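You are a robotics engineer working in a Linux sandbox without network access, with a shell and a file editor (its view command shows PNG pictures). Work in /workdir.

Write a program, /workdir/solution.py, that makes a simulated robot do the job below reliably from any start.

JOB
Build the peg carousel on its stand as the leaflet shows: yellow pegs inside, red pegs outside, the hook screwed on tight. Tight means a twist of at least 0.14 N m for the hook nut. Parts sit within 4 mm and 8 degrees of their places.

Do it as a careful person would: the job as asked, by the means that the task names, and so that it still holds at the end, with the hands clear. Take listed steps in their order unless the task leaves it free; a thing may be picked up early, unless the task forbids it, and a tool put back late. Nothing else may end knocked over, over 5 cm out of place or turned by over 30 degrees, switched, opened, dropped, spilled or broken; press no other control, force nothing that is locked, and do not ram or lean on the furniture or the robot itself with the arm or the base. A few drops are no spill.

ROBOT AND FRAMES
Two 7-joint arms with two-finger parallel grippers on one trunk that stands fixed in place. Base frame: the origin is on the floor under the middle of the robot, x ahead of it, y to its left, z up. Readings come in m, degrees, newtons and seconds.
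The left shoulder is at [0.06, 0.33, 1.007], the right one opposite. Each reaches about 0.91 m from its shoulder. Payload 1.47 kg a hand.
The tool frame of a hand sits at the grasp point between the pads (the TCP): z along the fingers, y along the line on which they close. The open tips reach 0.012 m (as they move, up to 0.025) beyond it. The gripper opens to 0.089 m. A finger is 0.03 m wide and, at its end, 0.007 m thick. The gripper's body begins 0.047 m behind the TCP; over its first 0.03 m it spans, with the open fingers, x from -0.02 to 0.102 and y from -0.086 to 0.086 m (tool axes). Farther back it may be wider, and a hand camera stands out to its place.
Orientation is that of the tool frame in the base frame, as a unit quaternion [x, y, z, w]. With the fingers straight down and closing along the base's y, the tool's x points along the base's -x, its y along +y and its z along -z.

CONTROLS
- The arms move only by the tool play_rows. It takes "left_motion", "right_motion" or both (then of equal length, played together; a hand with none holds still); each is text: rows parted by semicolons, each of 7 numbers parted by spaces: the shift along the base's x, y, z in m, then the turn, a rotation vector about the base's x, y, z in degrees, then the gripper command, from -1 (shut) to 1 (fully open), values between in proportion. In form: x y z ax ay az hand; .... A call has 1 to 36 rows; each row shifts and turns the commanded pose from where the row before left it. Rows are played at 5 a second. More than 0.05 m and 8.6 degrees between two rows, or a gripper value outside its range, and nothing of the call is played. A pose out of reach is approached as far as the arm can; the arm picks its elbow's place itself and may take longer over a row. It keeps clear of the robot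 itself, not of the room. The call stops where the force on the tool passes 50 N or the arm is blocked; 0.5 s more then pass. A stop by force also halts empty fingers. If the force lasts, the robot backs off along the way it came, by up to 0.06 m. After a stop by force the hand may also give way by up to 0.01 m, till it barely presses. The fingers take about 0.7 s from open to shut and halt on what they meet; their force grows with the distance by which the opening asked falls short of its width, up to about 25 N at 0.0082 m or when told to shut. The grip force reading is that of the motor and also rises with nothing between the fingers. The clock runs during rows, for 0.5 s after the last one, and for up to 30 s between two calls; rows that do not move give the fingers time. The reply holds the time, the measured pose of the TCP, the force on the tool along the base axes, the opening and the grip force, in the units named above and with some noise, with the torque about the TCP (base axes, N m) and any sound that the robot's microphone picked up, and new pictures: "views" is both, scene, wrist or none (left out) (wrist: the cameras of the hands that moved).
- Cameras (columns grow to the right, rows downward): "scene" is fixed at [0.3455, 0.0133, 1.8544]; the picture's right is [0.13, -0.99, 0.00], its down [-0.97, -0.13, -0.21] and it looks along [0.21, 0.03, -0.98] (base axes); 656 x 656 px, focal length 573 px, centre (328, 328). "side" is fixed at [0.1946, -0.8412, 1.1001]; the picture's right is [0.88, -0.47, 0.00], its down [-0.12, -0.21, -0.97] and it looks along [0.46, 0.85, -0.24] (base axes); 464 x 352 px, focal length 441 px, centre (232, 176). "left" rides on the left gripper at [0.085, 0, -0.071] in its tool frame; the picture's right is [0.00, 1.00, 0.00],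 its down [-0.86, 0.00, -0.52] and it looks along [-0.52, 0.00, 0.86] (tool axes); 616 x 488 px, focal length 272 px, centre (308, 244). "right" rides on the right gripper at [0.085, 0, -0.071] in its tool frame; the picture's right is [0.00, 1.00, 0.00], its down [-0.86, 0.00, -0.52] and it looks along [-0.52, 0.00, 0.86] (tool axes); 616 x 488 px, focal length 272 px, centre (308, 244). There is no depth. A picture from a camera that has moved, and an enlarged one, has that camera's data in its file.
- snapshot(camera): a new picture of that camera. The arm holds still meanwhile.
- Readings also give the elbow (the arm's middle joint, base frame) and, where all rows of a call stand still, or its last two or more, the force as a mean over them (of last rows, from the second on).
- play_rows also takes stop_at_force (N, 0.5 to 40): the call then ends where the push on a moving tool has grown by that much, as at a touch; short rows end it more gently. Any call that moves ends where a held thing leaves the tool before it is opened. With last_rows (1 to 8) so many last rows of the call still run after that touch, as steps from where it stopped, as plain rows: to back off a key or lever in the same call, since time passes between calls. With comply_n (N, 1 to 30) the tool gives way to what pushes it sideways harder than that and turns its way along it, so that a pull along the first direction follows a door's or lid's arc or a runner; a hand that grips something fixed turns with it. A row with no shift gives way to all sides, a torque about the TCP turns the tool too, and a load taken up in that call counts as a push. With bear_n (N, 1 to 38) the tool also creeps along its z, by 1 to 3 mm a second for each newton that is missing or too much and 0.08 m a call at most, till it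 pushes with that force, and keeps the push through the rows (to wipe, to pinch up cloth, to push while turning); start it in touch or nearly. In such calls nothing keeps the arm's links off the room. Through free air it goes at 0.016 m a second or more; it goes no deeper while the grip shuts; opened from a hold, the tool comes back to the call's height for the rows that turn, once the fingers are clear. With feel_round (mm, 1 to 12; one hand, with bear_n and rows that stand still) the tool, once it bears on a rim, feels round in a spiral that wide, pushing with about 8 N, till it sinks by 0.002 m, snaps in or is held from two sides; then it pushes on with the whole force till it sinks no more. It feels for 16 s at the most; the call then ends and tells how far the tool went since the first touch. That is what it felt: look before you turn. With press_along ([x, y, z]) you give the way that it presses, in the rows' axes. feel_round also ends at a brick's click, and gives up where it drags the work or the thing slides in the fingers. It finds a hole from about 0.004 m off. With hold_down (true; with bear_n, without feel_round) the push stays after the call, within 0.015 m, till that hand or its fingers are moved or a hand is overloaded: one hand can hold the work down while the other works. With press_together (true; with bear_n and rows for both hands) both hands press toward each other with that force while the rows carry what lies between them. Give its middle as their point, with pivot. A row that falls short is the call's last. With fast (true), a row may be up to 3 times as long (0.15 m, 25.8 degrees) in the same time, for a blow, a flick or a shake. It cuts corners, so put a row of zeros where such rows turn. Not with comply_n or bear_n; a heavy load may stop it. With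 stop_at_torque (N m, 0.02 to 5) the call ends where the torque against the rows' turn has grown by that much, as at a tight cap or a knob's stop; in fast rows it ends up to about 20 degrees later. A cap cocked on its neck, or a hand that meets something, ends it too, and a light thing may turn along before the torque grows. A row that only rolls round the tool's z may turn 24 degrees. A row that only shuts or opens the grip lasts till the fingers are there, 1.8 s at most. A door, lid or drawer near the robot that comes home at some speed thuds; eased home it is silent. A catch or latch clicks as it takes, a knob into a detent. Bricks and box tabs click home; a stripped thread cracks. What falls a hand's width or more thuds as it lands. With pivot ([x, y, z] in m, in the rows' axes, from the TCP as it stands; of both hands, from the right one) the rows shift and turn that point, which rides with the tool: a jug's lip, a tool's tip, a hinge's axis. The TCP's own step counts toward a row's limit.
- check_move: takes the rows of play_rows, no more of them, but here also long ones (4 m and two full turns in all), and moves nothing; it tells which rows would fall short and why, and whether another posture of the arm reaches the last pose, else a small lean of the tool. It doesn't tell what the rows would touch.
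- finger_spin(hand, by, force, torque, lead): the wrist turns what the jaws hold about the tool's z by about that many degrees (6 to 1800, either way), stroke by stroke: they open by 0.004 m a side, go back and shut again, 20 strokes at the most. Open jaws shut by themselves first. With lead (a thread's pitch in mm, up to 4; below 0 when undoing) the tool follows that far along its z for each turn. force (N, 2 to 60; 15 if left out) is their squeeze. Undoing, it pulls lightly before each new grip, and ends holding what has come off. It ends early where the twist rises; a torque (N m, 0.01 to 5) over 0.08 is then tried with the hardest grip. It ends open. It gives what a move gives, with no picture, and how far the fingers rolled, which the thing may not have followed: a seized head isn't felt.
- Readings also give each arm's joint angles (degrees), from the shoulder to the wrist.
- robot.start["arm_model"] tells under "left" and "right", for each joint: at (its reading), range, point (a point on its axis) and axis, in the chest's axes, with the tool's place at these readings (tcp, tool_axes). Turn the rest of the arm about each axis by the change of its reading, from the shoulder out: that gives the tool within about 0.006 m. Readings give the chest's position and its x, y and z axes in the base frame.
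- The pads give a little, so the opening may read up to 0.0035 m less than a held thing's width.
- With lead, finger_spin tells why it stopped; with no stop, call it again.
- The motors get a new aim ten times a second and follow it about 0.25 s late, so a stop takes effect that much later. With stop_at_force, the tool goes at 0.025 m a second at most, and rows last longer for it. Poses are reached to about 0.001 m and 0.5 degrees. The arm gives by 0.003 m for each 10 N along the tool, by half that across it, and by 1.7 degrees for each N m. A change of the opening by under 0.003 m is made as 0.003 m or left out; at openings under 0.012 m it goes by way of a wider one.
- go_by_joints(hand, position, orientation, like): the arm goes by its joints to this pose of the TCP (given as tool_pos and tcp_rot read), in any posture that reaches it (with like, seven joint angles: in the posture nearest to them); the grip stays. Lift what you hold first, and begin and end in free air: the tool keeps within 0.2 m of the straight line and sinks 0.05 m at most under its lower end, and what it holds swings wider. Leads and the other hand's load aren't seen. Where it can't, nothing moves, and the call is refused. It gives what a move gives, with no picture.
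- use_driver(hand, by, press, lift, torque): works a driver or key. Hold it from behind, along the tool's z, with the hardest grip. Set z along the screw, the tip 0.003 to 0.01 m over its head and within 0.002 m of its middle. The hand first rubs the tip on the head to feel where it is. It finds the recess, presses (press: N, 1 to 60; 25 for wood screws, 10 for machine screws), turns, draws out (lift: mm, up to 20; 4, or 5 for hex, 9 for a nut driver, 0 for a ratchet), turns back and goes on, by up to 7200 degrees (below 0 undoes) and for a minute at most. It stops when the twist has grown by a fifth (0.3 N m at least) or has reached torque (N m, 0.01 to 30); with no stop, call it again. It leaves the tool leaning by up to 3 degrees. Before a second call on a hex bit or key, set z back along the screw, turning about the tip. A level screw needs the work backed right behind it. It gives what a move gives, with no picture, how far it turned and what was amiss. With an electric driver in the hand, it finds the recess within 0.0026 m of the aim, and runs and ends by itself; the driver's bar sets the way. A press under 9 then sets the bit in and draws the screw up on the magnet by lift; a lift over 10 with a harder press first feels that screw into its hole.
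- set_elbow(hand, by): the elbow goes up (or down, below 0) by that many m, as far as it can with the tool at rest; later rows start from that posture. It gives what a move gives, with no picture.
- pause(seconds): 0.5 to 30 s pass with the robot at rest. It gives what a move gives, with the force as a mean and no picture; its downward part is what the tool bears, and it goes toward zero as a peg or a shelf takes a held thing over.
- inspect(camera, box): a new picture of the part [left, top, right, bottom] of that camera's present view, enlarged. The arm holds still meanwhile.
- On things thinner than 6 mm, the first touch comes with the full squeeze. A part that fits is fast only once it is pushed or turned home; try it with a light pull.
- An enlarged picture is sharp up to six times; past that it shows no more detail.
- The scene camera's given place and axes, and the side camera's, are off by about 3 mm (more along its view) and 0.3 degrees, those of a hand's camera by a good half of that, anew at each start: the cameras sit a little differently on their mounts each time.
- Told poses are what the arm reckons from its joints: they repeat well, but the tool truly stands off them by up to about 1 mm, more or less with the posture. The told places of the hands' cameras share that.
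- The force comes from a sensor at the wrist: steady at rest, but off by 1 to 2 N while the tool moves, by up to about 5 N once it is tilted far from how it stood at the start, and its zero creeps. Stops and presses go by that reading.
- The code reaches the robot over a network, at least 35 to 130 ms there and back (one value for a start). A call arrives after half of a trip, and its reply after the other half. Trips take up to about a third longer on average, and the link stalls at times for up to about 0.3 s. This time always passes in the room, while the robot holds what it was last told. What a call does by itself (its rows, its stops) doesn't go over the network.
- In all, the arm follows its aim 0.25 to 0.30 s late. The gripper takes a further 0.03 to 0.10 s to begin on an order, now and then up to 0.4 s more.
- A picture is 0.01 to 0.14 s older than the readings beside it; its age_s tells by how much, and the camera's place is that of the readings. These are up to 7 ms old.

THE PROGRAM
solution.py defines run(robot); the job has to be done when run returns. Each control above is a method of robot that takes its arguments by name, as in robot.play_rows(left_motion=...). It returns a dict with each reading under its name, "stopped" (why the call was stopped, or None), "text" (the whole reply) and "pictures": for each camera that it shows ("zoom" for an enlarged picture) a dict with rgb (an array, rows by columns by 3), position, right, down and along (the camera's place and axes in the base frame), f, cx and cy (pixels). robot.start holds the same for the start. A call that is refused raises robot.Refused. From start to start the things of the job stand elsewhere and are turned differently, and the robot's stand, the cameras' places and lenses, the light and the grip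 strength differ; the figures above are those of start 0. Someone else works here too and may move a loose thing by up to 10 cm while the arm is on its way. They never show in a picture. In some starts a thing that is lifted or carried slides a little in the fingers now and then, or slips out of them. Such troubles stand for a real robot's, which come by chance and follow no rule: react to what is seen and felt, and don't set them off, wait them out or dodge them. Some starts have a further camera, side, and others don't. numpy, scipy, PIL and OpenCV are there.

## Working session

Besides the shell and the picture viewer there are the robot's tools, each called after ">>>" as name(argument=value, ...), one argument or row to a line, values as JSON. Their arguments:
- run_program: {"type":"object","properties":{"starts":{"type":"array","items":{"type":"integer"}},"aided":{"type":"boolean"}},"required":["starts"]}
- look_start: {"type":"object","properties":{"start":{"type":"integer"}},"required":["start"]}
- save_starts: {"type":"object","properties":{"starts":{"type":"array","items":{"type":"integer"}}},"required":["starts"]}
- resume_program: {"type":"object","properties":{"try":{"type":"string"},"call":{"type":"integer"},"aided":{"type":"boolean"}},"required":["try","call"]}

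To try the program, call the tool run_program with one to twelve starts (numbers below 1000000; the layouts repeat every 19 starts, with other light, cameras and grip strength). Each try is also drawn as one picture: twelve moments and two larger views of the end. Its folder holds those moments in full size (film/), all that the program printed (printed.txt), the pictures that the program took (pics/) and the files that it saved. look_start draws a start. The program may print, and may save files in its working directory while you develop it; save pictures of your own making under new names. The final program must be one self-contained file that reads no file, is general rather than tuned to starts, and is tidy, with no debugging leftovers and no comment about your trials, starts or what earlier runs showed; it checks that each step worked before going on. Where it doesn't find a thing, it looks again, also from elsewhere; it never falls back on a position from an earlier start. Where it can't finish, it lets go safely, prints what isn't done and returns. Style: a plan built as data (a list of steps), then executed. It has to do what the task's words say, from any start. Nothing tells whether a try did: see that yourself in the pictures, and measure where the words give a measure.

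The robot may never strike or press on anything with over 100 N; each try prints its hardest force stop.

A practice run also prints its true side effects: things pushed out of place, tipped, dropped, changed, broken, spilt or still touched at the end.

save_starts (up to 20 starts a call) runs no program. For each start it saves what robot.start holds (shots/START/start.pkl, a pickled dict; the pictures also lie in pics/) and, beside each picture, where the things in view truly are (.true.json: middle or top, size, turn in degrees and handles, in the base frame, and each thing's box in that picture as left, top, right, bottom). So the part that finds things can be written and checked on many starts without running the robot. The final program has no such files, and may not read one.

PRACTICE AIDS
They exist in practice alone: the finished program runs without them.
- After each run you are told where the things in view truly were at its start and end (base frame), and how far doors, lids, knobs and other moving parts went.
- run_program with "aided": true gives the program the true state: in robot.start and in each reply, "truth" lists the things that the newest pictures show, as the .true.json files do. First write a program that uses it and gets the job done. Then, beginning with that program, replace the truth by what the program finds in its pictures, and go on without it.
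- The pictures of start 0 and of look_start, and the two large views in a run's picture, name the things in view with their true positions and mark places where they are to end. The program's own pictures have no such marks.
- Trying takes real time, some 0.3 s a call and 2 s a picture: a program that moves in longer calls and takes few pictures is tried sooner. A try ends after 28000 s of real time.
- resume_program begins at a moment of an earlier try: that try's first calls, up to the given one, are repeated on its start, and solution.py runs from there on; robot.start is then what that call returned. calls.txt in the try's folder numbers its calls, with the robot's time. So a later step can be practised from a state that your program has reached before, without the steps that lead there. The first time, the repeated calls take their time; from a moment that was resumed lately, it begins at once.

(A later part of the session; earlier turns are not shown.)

```bash
cd /workdir && cat src/80_job.py | head -520
```

```text
# ---------------------------------------------------------------- handling the parts

PITCH, TWIST, RING_PLAY, STROKE_END = 1.5 * MM, 0.25, 62, 110
HOME, DIP = 2.5 * MM, 8 * MM
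CHANCE = np.random.default_rng(0)


class Job(Site):
    """Picks, passes and sets in the parts."""

    def whims(self, kind):
        """Chance costs for a station's grips that grow with the setbacks in a row, so that a new try differs."""
        return 0.5 * max(0, self.setbacks - 1) * (CHANCE.random() + CHANCE.random(len(kind.grips)))

    def pick_stations(self, parts, clutter=None):
        stations = []
        for part in parts:
            around = clutter or self.clutter(part)
            if all(around.spacing(part.kind.shape, raised(part.pose, d), MM) > -1.5 * MM for d in (0.012, 0.025, 0.045)):
                stations += [Station(hand, part, part.pose, around, self.whims(part.kind)) for hand in self.hands]
        return stations

    def seat_stations(self, seat):
        clutter = self.clutter()
        return [Station(hand, seat, raised(seat.pose @ twin, seat.kind.slack), clutter, self.whims(seat.kind))
                for hand in self.hands for twin in seat.kind.twins]

    def bare_spots(self, part):
        """Some places on the mat, clear of the carousel, where the part could lie; each with its cost."""
        future = [(seat.kind.shape, seat.pose) for seat in self.seats if not seat.part]
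        taken = np.vstack([carry(T, shape.cloud)[:, :2] for shape, T in self.others(part) + future if shape is not MAT])
        spots = self.bench.grid(range(-120, 101, 20), range(-400, 401, 20))
        spots = spots[np.linalg.norm(spots[:, :2] - self.bench.hub[:2, 3], axis=1) > 0.175 + part.kind.shape.radius / 2]
        extent = np.linalg.norm((part.corners - part.middle)[:, :2], axis=1).max()
        free = np.minimum(cKDTree(taken).query(spots[:, :2])[0] - extent, 0.035)
        cost = 60 * (0.035 - free) + 2 * np.linalg.norm(spots - part.middle, axis=1) + 3 * ramp(spots[:, 0], 0.6, 0.9)
        cost += ramp(np.linalg.norm((spots - part.middle)[:, :2], axis=1), 0.05, 0.03)
        return [(spots[k], cost[k]) for k in np.argsort(cost)[:12:3]]

    def parking_stations(self, part, hands, attitude, grip=None):
        """Stations on bare stretches of the mat, for the part in this attitude or turned from it about the vertical."""
        clutter, stations = self.clutter(part), []
        for (spot, cost), hand, yaw in itertools.product(self.bare_spots(part), hands, range(0, 360, 45)):
            R = turn(yaw) @ attitude
            at = pose(R, spot - R @ part.kind.shape.middle)
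            lowest = carry(at, part.kind.shape.corners)[:, 2].min() - MM
            drop = max(0, lowest + 2 * MM - carry(at @ inverse(grip.pose), hand.shape.corners)[:, 2].min()) if grip else 0
            at = raised(at, spot[2] - lowest + drop)
            if clutter.spacing(part.kind.shape, at, 4 * MM) >= 4 * MM:
                stations.append(Station(hand, part, at, clutter, cost + 100 * drop, grip and [grip]))
        return stations

    def plan(self, seats):
        """The best transfer of a loose part into one of these seats; hard seats get the first choice."""
        picks = self.pick_stations([part for part in self.loose if part.kind is seats[0].kind])
        places = [self.seat_stations(seat) for seat in seats]
        direct = [transfer for stations in places if picks and (transfer := direct_transfer(picks, stations))]
        best = max((t for t in direct if t.cost < 7), key=lambda t: t.cost, default=None)
        if best or not picks:
            return best
        spots = self.bench.grid([-90], (-110, 0, 110), (170, 220))
        passed = passed_transfer(picks, sum(places, []), self.airspace_ground(self.clutter()), spots)
        return min(direct + [passed] * bool(passed), key=lambda t: t.cost, default=None)

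    def airspace_ground(self, clutter):
        return Clutter(clutter.bodies, lambda points: self.bench.ground(points) + LOOSE_LAYER)

    def close_in(self, hand, part, grip, back, prior):
        """From the hover: measures the part, goes down on it and shuts the fingers."""
        before = part.pose
        if not self.refit(part, hand.camera.look(part.corners, 0.006), (4, 3, 2, 1, 0, 0, 0), prior=prior, doubt=0.1 * MM):
            raise Setback(f"the {part.kind.name} is not where it was")
        if part.score < 0.5 or np.linalg.norm(part.middle - carry(before, part.kind.shape.middle)) > 0.008:
            raise Setback(f"the {part.kind.name} does not lie as it did")
        hover, tool = hand.tool, part.pose @ inverse(grip.pose)
        try:
            if not hand.move(shifted(tool, back * 0.05), shifted(tool, back * 0.016), step=0.012):
                hand.play([shifted(tool, back * d) for d in (0.011, 0.006, 0.002, 0)], stop_at_force=7)
            if np.linalg.norm(hand.tool[:3, 3] - tool[:3, 3]) > 3 * MM:
                raise Setback(f"the fingers were stopped short of the {part.kind.name}")
            hand.seize(part, grip)
        except Setback:
            hand.move(shifted(tool, back * 0.05), hover, step=0.012)
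            raise

    def pick(self, hold):
        hand, part = hold.hand, hold.station.target
        self.retire(hand.other)
        self.go(hand, shifted(part.pose @ inverse(hold.grip.pose), hold.back * HOVER), hold.opening * MM)
        try:
            self.close_in(hand, part, hold.grip, hold.back, stiffness((2 * MM, 2 * MM, 0.8 * MM), (1, 1, 3)))
        except Setback:
            self.lose(part)
            raise
        self.loose.remove(part)
        hand.withdraw(UP)
        return hand

    def measure_load(self, hand, views):
        """Finds how the part now sits between the pads; returns how far its corners have moved.

        Where only its gripped end is in sight, neither a turn nor a slide along the line of sight can be told.
        """
        part, before, pads = hand.load, hand.load.corners, hand.tool @ pose(None, UP * 0.018)
        slope = np.linalg.inv(twist_map(pads, part.pose[:3, 3]))
        far = sum((np.linalg.norm(visible_edges(*part.body, view, (), 1)[0] - pads[:3, 3], axis=1) > 0.025).sum() for view in views)
        best = None
        for shift, degrees, reaches in ((3 * MM, 5, (3, 2, 1, 0, 0, 0)), (10 * MM, 25, (10, 8, 6, 5, 4, 3, 2, 1, 0, 0, 0))):
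            prior = slope.T @ stiffness((shift, 0.4 * MM, shift), (0.8, degrees, 0.8) if far > 25 else 0.05) @ slope
            found = fit(part.kind.shape, part.kind.colour, part.pose, views, self.others(), reaches, prior, doubt=0.1 * MM)
            best = found if not best or found.score > best.score + 0.1 else best
            if best.score > 0.7:
                break
        part.score = best.score
        _FITS.append((part.kind.shape, best, ())); log("   far", far, best.expected)
        if best.score < 0.35:
            raise Setback(f"the {part.kind.name} cannot be made out in the fingers")
        sight = unit(pads[:3, 3] - views[0].eye) * (far <= 25)
        part.pose = shifted(best.pose, sight * (sight @ (part.pose - best.pose)[:3, 3]))
        hand.grip = inverse(hand.tool) @ part.pose
        return np.linalg.norm(part.corners - before, axis=1).max()

    def measure_from_aside(self, hand):
        """Has the other hand's camera look how the part sits in the fingers."""
        other, part, across = hand.other, hand.load, hand.tool[:3, 1]
        side = across * np.sign(across @ (other.rest[:3, 3] - part.middle))
        goal = other.vantage(part.middle, unit(side + 0.7 * UP), 0.24, self.airspace(other))
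        if goal is not None:
            self.go(other, goal, FULL_OPENING)
            with suppress(Setback):
                self.measure_load(hand, other.camera.look(part.corners, 0.02))
            self.retire(other)

    def hand_over(self, giver, step):
        taker, part = step.taker, giver.load
        self.go(giver, step.pose @ inverse(giver.grip))
        if self.measure_load(giver, giver.camera.look(part.corners)) > 4 * MM:
            giver.move(step.pose @ inverse(giver.grip))
        tool = part.pose @ inverse(step.grip.pose)
        self.go(taker, tool @ pose(None, -UP * HOVER), (step.grip.width + PASS_PLAY) * MM)
        self.close_in(taker, part, step.grip, -tool[:3, 2], stiffness(1.2 * MM, 1))
        giver.release(round(giver.reading("opening") / MM) + PASS_PLAY)
        giver.move(giver.tool @ pose(None, -UP * HOVER), step=0.012)
        self.retire(giver)
        return taker

    def let_go(self, hand, hold):
        hand.release(hold.opening)
        hand.withdraw(hold.back)

    def sight_host(self, hand, host, views):
        """The host's pose as the hand's camera has it; where the load hides it, the hand steps aside to look."""
        start = hand.tool
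        for aside in ((0, 0), (-0.04, 0), (0, 0.04), (0, -0.04), (-0.03, 0.03), (-0.03, -0.03)):
            if any(aside):
                look = raised(shifted(start, start[:3, :2] @ aside * (1, 1, 0)), 0.005)
                if hand.room(self.clutter(), look).min() < 0.005 or not hand.reaches([look])[0]:
                    continue
                hand.move(raised(start, 0.005), look)
                views = hand.camera.look(host.outline, 0.005)
            if seen := self.sight(host, views, [hand.load.body]):
                return seen.pose
        raise Setback(f"the {host.kind.name} is not where it was")

    def line_up(self, hand, seat, twin, height):
        """Holds the part so high over its seat, as the hand's camera has both; returns the seat's pose."""
        part, host = hand.load, seat.host.part
        for _ in range(3):
            views = hand.camera.look(np.vstack([part.corners, host.outline]), 0.005)
            moved = self.measure_load(hand, views)
            goal = self.sight_host(hand, host, views) @ seat.offset @ twin
            if self.clutter().spacing(hand.shape, raised(goal, seat.kind.slack) @ inverse(hand.grip), MM) < -MM:
                raise Setback(f"the {part.kind.name} has turned too far in the fingers")
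            hand.home_in(raised(goal, height) @ inverse(hand.grip))
            if moved < 5 * MM:
                return goal
        raise Setback(f"the {part.kind.name} does not stay put in the fingers")

    def lower(self, hand, goal, down_to, step, force=3.5):
        """Lowers the held part toward a pose until it touches; returns the height that is left."""
        height = (hand.load.pose - goal)[2, 3]
        steps = np.linspace(height, down_to, 2 + int(abs(height - down_to) / step))[1:]
        hand.play([raised(goal, z) @ inverse(hand.grip) for z in steps], stop_at_force=force)
        return (hand.load.pose - goal)[2, 3]

    def insert(self, hand, seat, goal):
        """Lowers an arm into its slot and tells whether it entered; if not, takes it up again."""
        start, left = hand.tool, self.lower(hand, goal, -0.5 * MM, 2 * MM)
        if left > 0.75 * seat.kind.entry:
            hand.move(start)
            return False
        if left > HOME:
            left = self.lower(hand, goal, -0.5 * MM, 2 * MM, force=10)
        hand.load.pose = raised(goal, left)
        return True

    def hang(self, hand, seat, goal):
        """Lowers a peg into its hole as far as it goes freely and tells whether it entered; if not, takes it up again.

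        The light carousel would tip under a peg that misses rather than stop it, so it is watched on the way.
        """
        start, mouth, before = hand.tool, goal[:3, 3], self.glance(hand)
        lever = np.linalg.norm(mouth - self.hub.part.pose[:3, 3]) - 0.02
        for upper, lower in itertools.pairwise((seat.kind.entry, seat.kind.entry - DIP, seat.kind.slack + 2 * MM)):
            left, after = self.lower(hand, goal, lower, 2 * MM), self.glance(hand)
            tipped = self.tipped(mouth, np.degrees((upper - left) / lever))
            if left > lower + 0.6 * DIP or self.moved_share(before, after, tipped) > 0.3:
                hand.move(start, step=0.012)
                return False
            before = after
        hand.load.pose = raised(goal, left)
        return True

    def arm_end(self, number):
        """What is uppermost at the outer end of an arm, and the point where it can be held down."""
        arm, hole = self.arm_seats[number % 6], self.groups["the outer holes"][number % 6]
        return (hole.part, carry(hole.pose, hole.kind.crown)) if hole.part else (arm.part, carry(arm.pose, (0.093, 0, 0.012)))

    def press(self, *targets):
        """Presses a part at a point with the shut fingertips, past the even drag of its fit, until the force rises.

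        With a second target, the other hand holds that down meanwhile, so that the carousel cannot tip.
        Returns how far above the point the part has come to a stop.
        """
        parts, points = zip(*targets)
        tools = pressing_poses(self.hands, points, self.clutter(*parts))
        if not tools:
            raise Setback(f"the fingers cannot get at the {parts[0].kind.name} to press it")
        presser = next(iter(tools))

        def poses(z):
            return {hand: raised(tool, z if hand is presser else max(z - PRESS_HOVER / 2, min(z / 2, 0))) for hand, tool in tools.items()}

        def travel(start, end, **options):
            path = [poses(z) for z in np.linspace(start, end, 2 + int(abs(end - start) / (3 * MM)))[1:]]
            motions = {f"{hand.name}_motion": ";".join(hand.rows([step[hand] for step in path])) for hand in tools}
            return self.rig.call("play_rows", **motions, **options)["stopped"]

        hovers = sorted(poses(PRESS_HOVER).items(), key=lambda item: np.linalg.norm((item[0].tool - item[1])[:3, 3]))
        self.retire(hovers[0][0].other)
        for hand, hover in hovers:
            self.go(hand, hover, 0.0)
        zero, forces, height = presser.reading("contact_force")[2], [], np.inf
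        for start, end in itertools.pairwise((PRESS_HOVER, 5 * MM, *np.arange(-1, -12, -2) * MM)):
            stopped = travel(start, end, stop_at_force=20)
            forces.append(presser.reading("contact_force")[2] - zero)
            log("   press", end * 1e3, [(((h.tool - T)[:3, 3] * 1e3).round(1), h.reading("contact_force")[2]) for h, T in tools.items()], round(forces[-1], 1))
            if stopped or forces[-1] > forces[0] + 2.5:
                height = np.mean([(hand.tool - tool)[2, 3] for hand, tool in tools.items()])
                break
        travel(end, PRESS_HOVER)
        return height

    def settle(self, hand, seat):
        """Looks at a part in its seat and presses it home, unless it is an arm that is home already."""
        proud, targets = self.check(hand, seat), [(seat.part, carry(seat.pose, seat.kind.crown))]
        if seat.kind is not ARMS:
            proud = self.press(*targets, self.arm_end(self.arm_seats.index(seat.host) + 3))
        elif proud > HOME:
            proud = self.press(*targets)
        if proud > HOME:
            raise Setback(f"a {seat.kind.name} does not go home")
        seat.part.pose, seat.home = raised(seat.part.pose, (seat.pose - seat.part.pose)[2, 3]), True

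    def level(self):
        """Looks how the carousel sits on its stand and, while it is tipped, presses its high side down."""
        if not all(seat.part for seat in self.arm_seats):
            return
        for azimuth, hand in itertools.product((150, 110, 180), self.hands):
            hub = self.hub.part.pose
            found = self.sight_carousel(hand) if self.watch(hand, hub[:3, 3], azimuth, 45, 0.3) else None
            if found is not None:
                self.turn_carousel(heading(found[:3, 0] @ hub[:3, :3]))
                if lean(found[:3, 2]) < 2:
                    return
                highest = np.argmax([(found @ slot)[2, 3] for slot in SLOTS])
                self.press(self.arm_end(highest), self.arm_end(highest + 3))
        raise Setback("the carousel does not sit level on its stand")

    def start_thread(self, hand, seat, goal):
        """Turns the hook onto the stud and tries it with a light pull; tells whether it holds."""
        hook, start = hand.load, hand.tool
        touch = raised(goal, self.lower(hand, goal, 5 * MM, 1.2 * MM))
        angles = np.arange(0, ROLL - hand.reading("joint angles")[6], 7.5)
        path = [touch @ pose(turn(-angle)) @ inverse(hand.grip) for angle in angles]
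        hand.play(path[:np.append(hand.reaches(path, 0), False).argmin()], bear_n=3, stop_at_torque=0.15)
        if self.comes_along(hand):
            return True
        hand.move(raised(hand.tool, (start - hand.tool)[2, 3]))
        self.go(hand, start)
        return False

    def comes_along(self, hand):
        """Whether the carousel rises with the hook when that is lifted a little; if so, it is set back."""
        low, before = hand.tool, self.glance(hand)
        for _ in range(4):
            if (hand.tool - low)[2, 3] < 3 * MM:
                hand.play([raised(hand.tool, d * MM) for d in (1, 2, 3)])
        if self.moved_share(before, self.glance(hand), raised(self.hub.part.pose, (hand.tool - low)[2, 3])) < 0.3:
            return False
        self.lower(hand, low @ hand.grip, -MM, 1.2 * MM)
        return True

    def tighten(self):
        """Screws the hook down by its ring, half a turn at a time, until it takes the full twist."""
        seat = self.groups["the stud"][0]
        if seat.home:
            return
        hook, nominal = seat.part, next(grip for grip in HOOKS.grips if seating_cost(HOOKS, grip) == 0)
        above = pose(facing(0), hook.pose[:3, 3] + UP * inverse(nominal.pose)[2, 3])
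        hand = min(self.hands, key=lambda hand: hand.chain.solve(above[None], 0)[1][0])
        base = hand.chain.solve(above[None], 0)[0][0, 6]

        def at(roll):
            return pose(facing(base - roll), hook.pose[:3, 3] + UP * inverse(nominal.pose)[2, 3])

        def ring_roll(least):
            return (base - heading(hook.pose[:, 0]) - least) % 180 + least

        self.retire(hand.other)
        self.go(hand, hand.drawn_in(raised(at(ring_roll(-ROLL)), 0.03)), RING_PLAY * MM)
        self.check(hand, seat)
        hook.pose = pose(turn(heading(hook.pose[:, 0])), hook.pose[:3, 3])
        roll = ring_roll(-ROLL - 10)
        self.go(hand, hand.drawn_in(raised(at(roll), 0.03)), RING_PLAY * MM)
        hand.move(at(roll), step=0.012, stop_at_force=8)
        for _ in range(20):
            zero = hand.reading("torque")[2]
            hand.play([], 0.0)
            if not 5 * MM < hand.reading("opening") < 11 * MM:
                hand.release(RING_PLAY)
                hand.withdraw(UP)
                raise Setback("the fingers have missed the hook's ring")
            tight = self.stroke(hand, at, roll, zero)
            turned = (base - heading(hand.tool[:, 0]) - roll + 20) % 360 - 20
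            log("   stroke", round(roll), round(turned), hand.reading("contact_force"), hand.reading("torque"))
            hook.pose = raised(hook.pose, -PITCH * turned / 360) @ pose(turn(-turned))
            hand.release(RING_PLAY)
            if tight:
                break
            roll += turned - 180
            hand.play([at(angle) for angle in np.linspace(roll + 180, roll, 10)] + [at(roll)])
        hand.withdraw(UP)
        if self.check(hand, seat) > 4 * MM or not tight:
            raise Setback("the hook does not come down tight")
        seat.home = True

    def stroke(self, hand, at, roll, zero):
        """Turns the gripped hook from this roll of the wrist as far as it goes; tells whether it came tight."""
        first, last = roll, STROKE_END

        def threaded(angle):
            return raised(at(angle), -PITCH * (angle - first) / 360)

        while roll < last - 10:
            angles = np.linspace(roll, last, 2 + int((last - roll) / 7.6))[1:]
            if not hand.play([threaded(angle) for angle in angles], stop_at_torque=0.1):
                return False
            roll += (heading(at(roll)[:, 0]) - heading(hand.tool[:, 0]) + 20) % 360 - 20
            for _ in range(10):
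                roll += 1
                hand.play([hand.tool @ pose(turn(1))])
                log("   twist", hand.reading("torque")[2] - zero)
                if hand.reading("torque")[2] - zero > TWIST:
                    return True
        return False

    def set_in(self, hand, hold):
        seat, part = hold.station.target, hand.load
        twin = inverse(seat.pose) @ raised(hold.station.pose, -seat.kind.slack)
        height = seat.kind.entry + 0.007
        self.go(hand, raised(seat.pose @ twin, height + 0.002) @ inverse(hand.grip))
        for attempt in range(4):
            if attempt == 1:
                self.measure_from_aside(hand)
            goal = self.line_up(hand, seat, twin, height)
            if {ARMS: self.insert, HOOKS: self.start_thread}.get(seat.kind, self.hang)(hand, seat, goal):
                break
        else:
            raise Setback(f"the {part.kind.name} does not go into its place")
        seat.part = part
        self.let_go(hand, hold)
        if seat.kind is not HOOKS:
            self.settle(hand, seat)

    def sight_seated(self, hand, seat):
        """Measures a part in its seat, as the hand's camera has both; tells whether it is seen to be there."""
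        part, host, fits = seat.part, seat.host.part, []
        views = hand.camera.look(np.vstack([part.corners, host.outline]), 0.008)
        seen = self.sight(host, views, []) if host.kind is ARMS else None
        place = (seen.pose if seen else host.pose) @ seat.offset
        for height in sorted((0, 7 * MM, 14 * MM), key=lambda height: abs(height - seat.misfit(part.pose)[1])):
            fits.append(fit(part.kind.shape, part.kind.colour, pose(part.pose[:3, :3], place[:3, 3] + UP * height), views,
                            self.others(part), (4, 3, 2, 1, 0, 0, 0), stiffness((0.5 * MM, 0.5 * MM, 4 * MM), 2), doubt=0.1 * MM))
            if fits[-1].score > 0.75:
                break
        best = max(fits, key=lambda f: f.score)
        beside, proud, askew = seat.misfit(best.pose, place)
        log("   check", part.kind.name, [round(f.score, 2) for f in fits], best.expected, "beside %.1f proud %.1f askew %.1f" % (beside * 1e3, proud * 1e3, askew))
        shot("check")
        if best.score < 0.4 or best.expected < 20 or beside > 5 * MM or askew > 12:
            return False
        part.pose = best.pose if host.kind is HUBS else seat.pose @ inverse(place) @ best.pose
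        return True

    def check(self, hand, seat):
        """Makes sure that a part is in its seat, if need be from other sides; returns how far it stands proud."""
        part, nearest = seat.part, self.rig.hands["left" if seat.pose[1, 3] > 0 else "right"]
        if hand and self.sight_seated(hand, seat) or any(
                self.watch(looker, part.middle, azimuth, 55, 0.2) and self.sight_seated(looker, seat)
                for looker, azimuth in ((nearest, 130), (nearest, 60), (nearest.other, 150))):
            return seat.misfit(part.pose)[1]
        seat.part, seat.home = None, False
        self.lose(part)
        raise Setback(f"the {part.kind.name} is not in its place")

    def set_down(self, hand, hold):
        part = hand.load
        self.go(hand, raised(hold.station.pose, 0.04) @ inverse(hand.grip))
        with suppress(Setback):
            self.measure_load(hand, hand.camera.look(part.corners))
        hand.move(raised(hold.station.pose, 0.03) @ inverse(hand.grip))
        self.lower(hand, hold.station.pose, -1.5 * MM, 3 * MM)
        self.let_go(hand, hold)
        self.loose.append(part)
        if not self.refit(part, hand.camera.look(part.corners), (4, 3, 2, 1, 0, 0, 0), prior=stiffness(2 * MM, 3)):
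            self.lose(part)

    def put_away(self, hand):
        """Sets the held part down on the mat: upright if it nearly is, else with the fingers pointing down."""
        part = hand.load
        grip = Grip(hand.grip, round(hand.reading("opening") / MM), 0, (), ())
        attitudes = [turn(heading(part.pose[:, 0]))] * bool(lean(part.pose[:3, 2]) < 40)
        for attitude in attitudes + [facing(0, pitch) @ hand.grip[:3, :3] for pitch in (0, 25)]:
            for hold in best_holds(self.parking_stations(part, [hand], attitude, grip), 1):
                return self.set_down(hand, hold)
        raise Setback(f"there is no room to set the {part.kind.name} down")

    def park(self, part):
        """Moves a loose part out of the way; tells whether there was a way to."""
        picks = self.pick_stations([part])
        transfer = picks and direct_transfer(picks, self.parking_stations(part, self.hands, part.pose[:3, :3]))
        if transfer:
            self.set_down(self.pick(transfer.pick), transfer.place)
        return bool(transfer)

    def shadowed(self, part):
        """Whether the finished carousel would keep the hands from the part."""
        if np.linalg.norm((part.middle - self.bench.hub[:3, 3])[:2]) > 0.25:
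            return False
        finished = self.bench.clutter([(seat.kind.shape, seat.pose) for seat in self.seats])
        with_it, without = (best_holds(self.pick_stations([part], clutter), 1) for clutter in (finished, self.bench.clutter()))
        return bool(without) and (not with_it or with_it[0].cost > without[0].cost + 1.0)

    def make_room(self):
        waiting = [part for part in self.loose if self.shadowed(part)]
        for part in waiting * 2:
            if self.shadowed(part):
                self.park(part)

    def balancing(self, group):
        """The group's free seats whose filling leaves the carousel lopsided by one part at the most."""
        ways = {seat: units((seat.pose - self.bench.hub)[:2, 3]) for seat in self.groups[group]}
        weight = sum(way for seat, way in ways.items() if seat.part)
        tilts = {seat: np.linalg.norm(weight + way) for seat, way in ways.items() if not seat.part}
        return [seat for seat, tilt in tilts.items() if tilt < max(1.2, min(tilts.values()) + 0.1)]

    def free(self, kind):
        """Moves a part of the kind, or else a neighbour of one, to where there is more room."""
        own = [part for part in self.loose if part.kind is kind]
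        near = [part for part in self.loose if part not in own and own
                and cKDTree(part.outline).query(np.vstack([other.outline for other in own]))[0].min() < 0.05]
        if not any(map(self.park, sorted(own + near, key=lambda part: CHANCE.random() + 0.7 * (part in near)))):
            raise Setback(f"no {kind.name} is within reach")

    def fill(self, group):
        """Brings a part into each seat of the group."""
        for seat in self.groups[group]:
            if seat.part and not seat.home and seat.kind is not HOOKS:
                self.settle(None, seat)
        moved = 0
        while seats := [seat for seat in self.groups[group] if not seat.part]:
            transfer = self.plan(self.balancing(group)) or self.plan(seats)
            if transfer:
                hand = self.pick(transfer.pick)
                for step in transfer.passes:
                    hand = self.hand_over(hand, step)
                self.set_in(hand, transfer.place)
                self.setbacks = 0
            elif (moved := moved + 1) > 4:
                raise Setback(f"no {seats[0].kind.name} can be brought to {group}")
            else:
                self.free(seats[0].kind)

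    def look_over(self):
        """With the hands clear, makes sure from above that every part is in its place."""
        for hand in self.hands:
            self.retire(hand)
        views = self.rig.scene.look(self.spokes)
        for seat in self.seats:
            seat.part.pose = pose(seat.part.pose[:3, :3], seat.pose[:3, 3])
            if not self.refit(seat.part, views, (5, 4, 3, 2, 1, 0, 0, 0), prior=stiffness(MM, (0.3, 0.3, 2))):
                seat.home = self.check(None, seat) < 3.5 * MM
        for hand in self.hands:
            self.retire(hand)
        if not all(seat.home for seat in self.seats):
            raise Setback("a part has come loose")

    def empty_hands(self):
        """Sets down whatever is held and takes the hands away."""
        for hand in sorted(self.hands, key=lambda hand: hand.load is not None):
            if hand.load:
                self.put_away(hand)
            self.retire(hand)
```

```bash
cd /workdir && cat src/00_base.py src/12_bodies.py src/50_robot.py src/90_run.py
```

```text
"""Builds the peg carousel: six arms into the hub, the hook nut onto its stud, then the pegs.

Every part is found by fitting its shape to the pictures, picked with a grip that also suits its
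place (passed from hand to hand where it lies the wrong way round), measured again in the fingers,
set in by touch and looked at afterwards. Lengths are in metres, the parts' drawings in millimetres.
"""
import itertools
from contextlib import suppress
from dataclasses import dataclass, field
from functools import cached_property, lru_cache

import cv2
import numpy as np
from scipy import ndimage
from scipy.spatial import ConvexHull, cKDTree
from scipy.spatial.transform import Rotation

MM = 0.001
UP = np.array([0.0, 0.0, 1.0])
HANDS = ("left", "right")
OTHER = {"left": "right", "right": "left"}


class Setback(Exception):
    """A step did not work; it can be tried again after a new look."""


# ---------------------------------------------------------------- poses (4 x 4 matrices)

def unit(v):
    return np.asarray(v, float) / np.linalg.norm(v)


def dot(a, b):
    return np.einsum("...i,...i", a, b)


def units(v):
    return v / np.maximum(np.linalg.norm(v, axis=-1, keepdims=True), 1e-9)


def pose(rotation=None, position=(0, 0, 0)):
    T = np.eye(4)
    T[:3, 3] = position
    if rotation is not None:
        T[:3, :3] = rotation
    return T


def inverse(T):
    return pose(T[:3, :3].T, -T[:3, :3].T @ T[:3, 3])


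def carry(T, points):
    return np.asarray(points, float) @ T[:3, :3].T + T[:3, 3]


def within(T, points):
    """The points as the frame T has them."""
    return (np.asarray(points, float) - T[:3, 3]) @ T[:3, :3]


def spin(vector):
    """The rotation matrix of a rotation vector in radians."""
    return cv2.Rodrigues(np.asarray(vector, float))[0]


def turn(yaw=0.0, pitch=0.0, roll=0.0):
    """Turns about z, then the new y, then the new x, in degrees."""
    a, b, c = np.radians([yaw, pitch, roll])
    return spin([0, 0, a]) @ spin([0, b, 0]) @ spin([c, 0, 0])


def turn_between(A, B):
    """The rotation vector, in base axes, that takes orientation A to B."""
    return Rotation.from_matrix(B[:3, :3] @ A[:3, :3].T).as_rotvec()


def degrees_between(A, B):
    return np.degrees(np.linalg.norm(turn_between(A, B)))


def shifted(T, by):
    return pose(T[:3, :3], T[:3, 3] + by)


def raised(T, by):
    return shifted(T, UP * by)


def nudged(T, twist):
    """T shifted and turned about its own origin, both in base axes."""
    return pose(spin(twist[3:]) @ T[:3, :3], T[:3, 3] + twist[:3])


def twist_between(A, B):
    return np.r_[B[:3, 3] - A[:3, 3], turn_between(A, B)]


def blend(A, B, share):
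    return nudged(A, share * twist_between(A, B))


def cross_matrix(v):
    return np.array([[0, -v[2], v[1]], [v[2], 0, -v[0]], [-v[1], v[0], 0]])


def twist_map(frame, point):
    """Takes a twist of a frame, in its own axes, to the twist in base axes of a point riding on it."""
    R = frame[:3, :3]
    return np.block([[R, -cross_matrix(point - frame[:3, 3]) @ R], [np.zeros((3, 3)), R]])


def stiffness(shift, degrees):
    """The inverse covariance of a pose that is known to within these amounts."""
    spread = np.r_[np.broadcast_to(shift, 3), np.radians(np.broadcast_to(degrees, 3))]
    return np.diag(spread ** -2.0)


def heading(v):
    return np.degrees(np.arctan2(v[1], v[0]))


def lean(v):
    """Degrees between a unit vector and straight up."""
    return np.degrees(np.arccos(np.clip(v[2], -1, 1)))


def finger_tip(opening):
    """How far the fingertips reach beyond the TCP at this opening, both in mm."""
    return np.sqrt(57.7 ** 2 - (opening / 2 - 8) ** 2) - 32.7


@lru_cache(None)
def gripper_shape(opening, whole=True):
    """The gripper in its tool frame at an opening in whole mm; if not whole, only what its camera sees."""
    out = min(50, 86 - opening / 2)
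    linkage = [(x, y, z) for x in (-8, 8) for y, z in ((4, -45), (17, -45), (30, -60), (out, -72), (out, -105), (4, -105))]
    finger = [box((-15, 15), (0, 7), (-38, 0)), box((-8, 8), (1, 13), (-45, -12)), box((-14, 14), (0, 17), (-51, -37)),
              np.array(linkage, float)]
    pieces = [(piece + (0, opening / 2, finger_tip(opening))) * (1, side, 1) for piece in finger for side in (1, -1)]
    pieces.append(np.vstack([box((-20, 29), (-50, 50), [-45]), box((-37, 37), (-50, 50), [-150])]))
    if whole:
        pieces += [box((-57, -30), (-18, 18), (-124, -79)), box((72, 112), (-22, 22), (-104, -60)),
                   np.vstack([box((75, 95), (-12, 12), [-85]), box([30], (-12, 12), (-135, -105))]),
                   lathe([(44, -150), (56, -290)], 8)]
    return Shape(pieces, 4.0)


def pads_shape():
    """The ends of the wide open fingers, as the hand's camera sees them."""
    shape = Shape([box((-14, 16), (44.45 * side, 51 * side), (-26, 10)) for side in (1, -1)], 1.0)
    shape.edges = tuple(column[shape.edges[0][:, 2] > -0.01] for column in shape.edges)
    return shape


def racks_shape(rails=(10.5, 291.5, 29.5, 128.0, 6.1, 25.5), blocks=(-28.0, -268.0, 58.2, 95.3, 13.0, 19.5)):
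    """The two rails for the arms and the three blocks for the pegs, from the middle of the mat's top."""
    return Shape([box((x + k * apart - half, x + k * apart + half), (y - long, y + long), (0, high))
                  for (x, y, apart, long, half, high), ks in ((rails, (-1, 1)), (blocks, (-1, 0, 1))) for k in ks], 2.5)


def hub_face(points):
    """Which points, in the hub's frame, are on its top face and not in a slot."""
    angle = (np.arctan2(points[:, 1], points[:, 0]) + np.pi / 6) % (np.pi / 3) - np.pi / 6
    out, beside = np.hypot(points[:, 0], points[:, 1]) / MM * (np.cos(angle), abs(np.sin(angle)))
    return (np.hypot(out, beside) < 34) & ((abs(out - 22) > 6.4) | (beside > 4.9))


ARM, PEG, HOOK, HUB, RACKS, PADS = arm_shape(), peg_shape(), hook_shape(), hub_shape(), racks_shape(), pads_shape()
SLOTS = [pose(turn(a), turn(a)[:, 0] * 0.022) for a in range(0, 360, 60)]
STAR = Shape([carry(slot, hull.points) / MM for slot in SLOTS for hull in ARM.hulls], 3.0)
MAT_HALF, MAT_THICK, HUB_HEIGHT = np.array([0.165, 0.440]), 0.009, 0.069
MAT = Shape([box((-165, 165), (-440, 440), (-9, 0))], 3.0)
MAT.cloud = MAT.edges[0]
LEAFLET = Shape([[(x, y, z) for x, z in ((175, -9), (323, 248), (327, -9)) for y in (-212, 212)]], 7.0)
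TABLE = box((-207, 375), (-510, 510), [-9]) * MM


# ---------------------------------------------------------------- the robot

FULL_OPENING = 0.089
HOVER = 0.075
ROLL = 135
HAND_CAMERA = pose(np.column_stack([(0, 1, 0), unit([-0.8563, 0, -0.5165]), unit([-0.5165, 0, 0.8563])]), (0.085, 0, -0.071))


def facing(yaw, pitch=0.0):
    """A tool orientation: its camera on the side of this heading, its fingers tipped that way by the pitch."""
    return turn(yaw, -pitch, 180)


class Camera:
    def __init__(self, rig, name, doubt, spread):
        self.rig, self.name, self.mount = rig, name, Mount(np.eye(4), doubt, spread)
        self.first = rig.robot.start["pictures"][name]

    def whole(self):
        """The camera's present field of view, without a new picture."""
        view = View(dict(self.first, rgb=np.zeros((8, 8, 3))), self.mount, self.rig.blockers(self.name))
        view.size = 2 * view.centre
        if self.name in HANDS:
            view.told = self.rig.hands[self.name].tool @ HAND_CAMERA
        return view

    def take(self, middle, zoom):
        size = np.array([self.first["cx"], self.first["cy"]]) * 2
        extent = size / np.clip(zoom, 1, 6)
        corner = np.clip(middle - extent / 2, 0, size - extent)
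        reply = self.rig.call("inspect", camera=self.name, box=[int(round(v)) for v in (*corner, *(corner + extent))])
        return View(reply["pictures"]["zoom"], self.mount, self.rig.blockers(self.name))

    def look(self, points, margin=0.012, tiles=1):
        """New enlarged pictures that together cover the points: up to so many tiles each way."""
        view = self.whole()
        pixels, depth = view.project(points)
        inside = view.shows(points)
        if not inside.any():
            return []
        pad = margin * view.f / depth[inside].min()
        low, high = np.maximum(pixels[inside].min(0) - pad, 0), np.minimum(pixels[inside].max(0) + pad, view.size)
        zoom = tiles / ((high - low) / view.size).max()
        extent = view.size / min(zoom, 6)
        counts = np.ceil((high - low) / extent - 1e-6).astype(int)
        middles = [low + (high - low) * (np.array(cell) + 0.5) / counts for cell in np.ndindex(*counts)]
        return [self.take(middle, zoom) for middle in middles if (abs(pixels[inside] - middle) < extent / 2).all(1).any()]


class Hand:
    """One arm with its gripper and camera; load is the part that it holds, at pose grip in the tool frame."""

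    def __init__(self, rig, name):
        start = rig.robot.start
        self.rig, self.name = rig, name
        self.chain = Chain(start["arm_model"][name], pose(np.array(start["chest axes"]).T, start["chest position"]))
        self.camera = Camera(rig, name, 0.7 * MM, stiffness(2 * MM, 0.2))
        self.asked = FULL_OPENING
        self.load, self.grip = None, None

    @property
    def other(self):
        return self.rig.hands[OTHER[self.name]]

    def reading(self, name):
        return np.array(self.rig.readings[f"{self.name}_{name}"])

    @property
    def tool(self):
        return pose(Rotation.from_quat(self.reading("tcp_rot")).as_matrix(), self.reading("tool_pos"))

    @property
    def shape(self):
        return gripper_shape(int(round(self.reading("opening") / MM)))

    @property
    def bodies(self):
        return [(self.shape, self.tool), *self.chain.bodies(self.reading("joint angles"))]

    def room(self, clutter, T, most=0.02):
        """The headroom and the spacing that the gripper and its load would have at tool pose T."""
        bodies = [(self.shape, T)] + ([(self.load.kind.shape, T @ self.grip)] if self.load else [])
        return np.min([(min(most, clutter.headroom(*body)), clutter.spacing(*body, most)) for body in bodies], axis=0)

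    def rows(self, poses):
        steps = [twist_between(A, B) for A, B in zip([self.tool, *poses], poses)] or [np.zeros(6)]
        return [" ".join(f"{v:.5f}" for v in (*s[:3], *np.degrees(s[3:]), 2 * self.asked / FULL_OPENING - 1)) for s in steps]

    def play(self, poses, opening=None, **options):
        """One row to each pose, with the new opening from half way on; returns why the arm stopped early, if it did."""
        rows = self.rows(poses)[:max(0, min(len(poses) // 2, len(poses) - 5))]
        self.asked = self.asked if opening is None else np.clip(opening, 0, FULL_OPENING)
        rows += self.rows(poses)[len(rows):]
        for first in range(0, len(rows), 36):
            stopped = self.rig.call("play_rows", **{f"{self.name}_motion": ";".join(rows[first:first + 36])}, **options)["stopped"]
            if self.load:
                self.load.pose = self.tool @ self.grip
                if not self.holds:
                    lost, self.load = self.load, None
                    raise Setback(f"the {lost.kind.name} slipped out of the fingers")
            if stopped:
                return stopped
        return None

    def move(self, *goals, step=0.02, **options):
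        """Goes along straight lines through the goals."""
        path = [self.tool]
        for goal in goals:
            path += sweep(path[-1], goal, step=step)
        return self.play(eased(path), **options)

    def home_in(self, goal):
        """Goes to a pose, and repeats what the friction of the joints has left of the way."""
        self.move(goal)
        for _ in range(3):
            if np.linalg.norm((self.tool - goal)[:2, 3]) > 0.7 * MM:
                self.play([goal])

    @property
    def holds(self):
        """Whether the fingers, told to shut, stand on something."""
        return self.asked == 0 and self.reading("opening") > 2.5 * MM

    def seize(self, part, grip):
        """Shuts the fingers on a part, which they centre and square up."""
        self.play([], 0.0)
        found, width = self.reading("opening") / MM, grip.width
        if not max(width - 4.5, 2.5) < found < width + 2:
            self.play([], (max(width, found) + 8) * MM)
            raise Setback(f"the {part.kind.name} measured {found:.0f} mm in the fingers instead of {width}")
        off = twist_between(np.eye(4), inverse(self.tool) @ part.pose @ inverse(grip.pose))
        self.load, self.grip = part, nudged(np.eye(4), off * (1, 0, 1, 0, 1, 0)) @ grip.pose

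    def release(self, opening):
        self.load = None
        self.play([], opening * MM)

    def reaches(self, poses, margin=3):
        return np.isfinite(self.chain.solve(np.array(poses), margin)[1])

    def inward(self, T):
        return units((self.chain.shoulder - T[:3, 3]) * (1, 1, 0))

    def drawn_in(self, T):
        """The pose, brought as much nearer to the shoulder as is needed to reach it."""
        poses = [shifted(T, self.inward(T) * d) for d in np.arange(0, 0.1, 0.005)]
        return poses[self.reaches(poses, 4).argmax()]

    def withdraw(self, back, far=HOVER):
        """Moves along back; the later part may slant inward to stay within reach."""
        self.move(*(self.drawn_in(shifted(self.tool, back * far * k / 3)) for k in (1, 2, 3)), step=0.012)

    def can_follow(self, path):
        joints, awkward = self.chain.solve(np.array(path), margin=3)
        rolls = np.r_[self.reading("joint angles")[6], joints[:, 6]]
        return np.isfinite(awkward[2:]).all() and abs(np.diff(rolls)).max() < 90

    def route(self, goal, clutter, margin=0.015):
        """The lowest way to the goal, up, across and down, that the arm can follow with room to spare."""
        start = self.tool
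        ends = [(T[:3, 3], self.room(clutter, T, margin)) for T in (start, goal)]

        def clear(T):
            wanted = [np.minimum(room, 0.7 * room) - MM + 0.1 * np.linalg.norm(T[:3, 3] - end) for end, room in ends]
            return (self.room(clutter, T, margin) >= np.minimum(margin, np.minimum(*wanted))).all()

        def aloft(T, height, back):
            return shifted(T, UP * max(0, height - T[2, 3]) + back * self.inward(T))

        lowest = min(start[2, 3], goal[2, 3])
        for back, rise in itertools.product((0, 0.04, 0.1, -0.06), np.arange(0, 0.25, 0.03)):
            up, down = aloft(start, lowest + rise, back), aloft(goal, lowest + rise, back)
            for turns in (0, 1, -1):
                legs = ((start, up, 0), (up, down, turns), (down, goal, 0))
                path = [start] + [T for A, B, n in legs if A is up or not np.allclose(A, B) for T in sweep(A, B, n)]
                if self.can_follow(path):
                    if all(map(clear, path[1:])):
                        return path
                    break
        return None

    def travel(self, goal, clutter, opening=None):
        path = self.route(goal, clutter)
        if path is None:
            raise Setback(f"the {self.name} arm has no free way")
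        stopped = self.play(eased(path) + [goal], opening)
        if stopped:
            raise Setback(f"the {self.name} arm was stopped on its way: {stopped}")

    def swing(self, goal):
        """Goes by the joints into the posture that suits the goal best; tells whether it could."""
        joints = self.chain.solve(goal[None], margin=3)[0][0]
        try:
            self.rig.call("go_by_joints", hand=self.name, position=goal[:3, 3].tolist(), like=joints.tolist(),
                          orientation=Rotation.from_matrix(goal[:3, :3]).as_quat().tolist())
        except self.rig.robot.Refused:
            return False
        return True

    @property
    def rest(self):
        return pose(facing(0), self.chain.shoulder * (1, 1.55, 1) + (0.27, 0, 0))

    def vantage(self, target, way, distance, clutter):
        """A tool pose from which the camera sees the target, as nearly as may be from the given way."""
        tools = []
        for yaw, pitch in itertools.product(range(0, 360, 15), range(-30, 51, 10)):
            camera = pose(facing(yaw, pitch)) @ HAND_CAMERA
            sight = camera[:3, :3] @ unit([0, -0.1, 1])
            tools.append((pose(facing(yaw, pitch), target - distance * sight - camera[:3, 3]), -sight @ way))
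        tools, match = map(np.array, zip(*tools))
        joints, awkward = self.chain.solve(tools)
        cost = 4 * np.arccos(match.clip(-1, 1)) + awkward + abs(joints[:, 6] - self.reading("joint angles")[6]) / 400
        for k in np.argsort(cost)[:np.isfinite(cost).sum()]:
            if self.room(clutter, tools[k]).min() >= 0.015:
                return tools[k]
        return None


class Rig:
    """The robot with its latest readings."""

    def __init__(self, robot):
        self.robot, self.readings = robot, dict(robot.start)
        self.hands = {name: Hand(self, name) for name in HANDS}
        self.scene = Camera(self, "scene", 1.5 * MM, stiffness((3 * MM, 3 * MM, 6 * MM), 0.3))

    def call(self, control, **arguments):
        reply = getattr(self.robot, control)(**arguments)
        self.readings.update(reply)
        return reply

    def blockers(self, camera):
        """The robot's bodies that may hide things from the named camera."""
        bodies = []
        for name, hand in self.hands.items():
            if name == camera:
                mirrored = 2 * bool(hand.load)  # the pads reflect what they hold, which blurs its edges there
                bodies.append((gripper_shape(int(round(hand.reading("opening") / MM)) - mirrored, False), hand.tool))
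            else:
                bodies += hand.bodies
        return bodies


# ---------------------------------------------------------------- the plan

PLAN = [
    ("find the hub on its stand", Job.find_bench),
    ("find the loose parts", Job.survey),
    ("move parts out from where the carousel will be", Job.make_room),
    ("set three arms into every other slot", Job.fill, "every other slot"),
    ("set three arms into the slots between", Job.fill, "the slots between"),
    ("start the hook on the stud", Job.fill, "the stud"),
    ("screw the hook tight", Job.tighten),
    ("see that the carousel sits level", Job.level),
    ("press the yellow pegs into the inner holes", Job.fill, "the inner holes"),
    ("press the red pegs into the outer holes", Job.fill, "the outer holes"),
    ("see that the carousel still sits level", Job.level),
    ("look the carousel over with the hands clear", Job.look_over),
]
SETBACKS_IN_A_ROW, SETBACKS_IN_ALL = 8, 40


def run(robot):
    """Works through the plan. After a setback it goes through it again, and the steps skip what is done."""
    job, reached = Job(robot), 0
    for _ in range(SETBACKS_IN_ALL):
        try:
            job.empty_hands()
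            job.level()
            for number, (_, step, *arguments) in enumerate(PLAN):
                step(job, *arguments)
                reached = max(reached, number + 1)
            print("The carousel is built.")
            return
        except (Setback, robot.Refused) as setback:
            print(f"Setback: {setback}.")
            job.setbacks += 1
            if job.setbacks >= SETBACKS_IN_A_ROW:
                break
    with suppress(Setback, robot.Refused):
        job.empty_hands()
    print("Not done: " + "; ".join(name for name, *_ in PLAN[reached:]) + ".")
```

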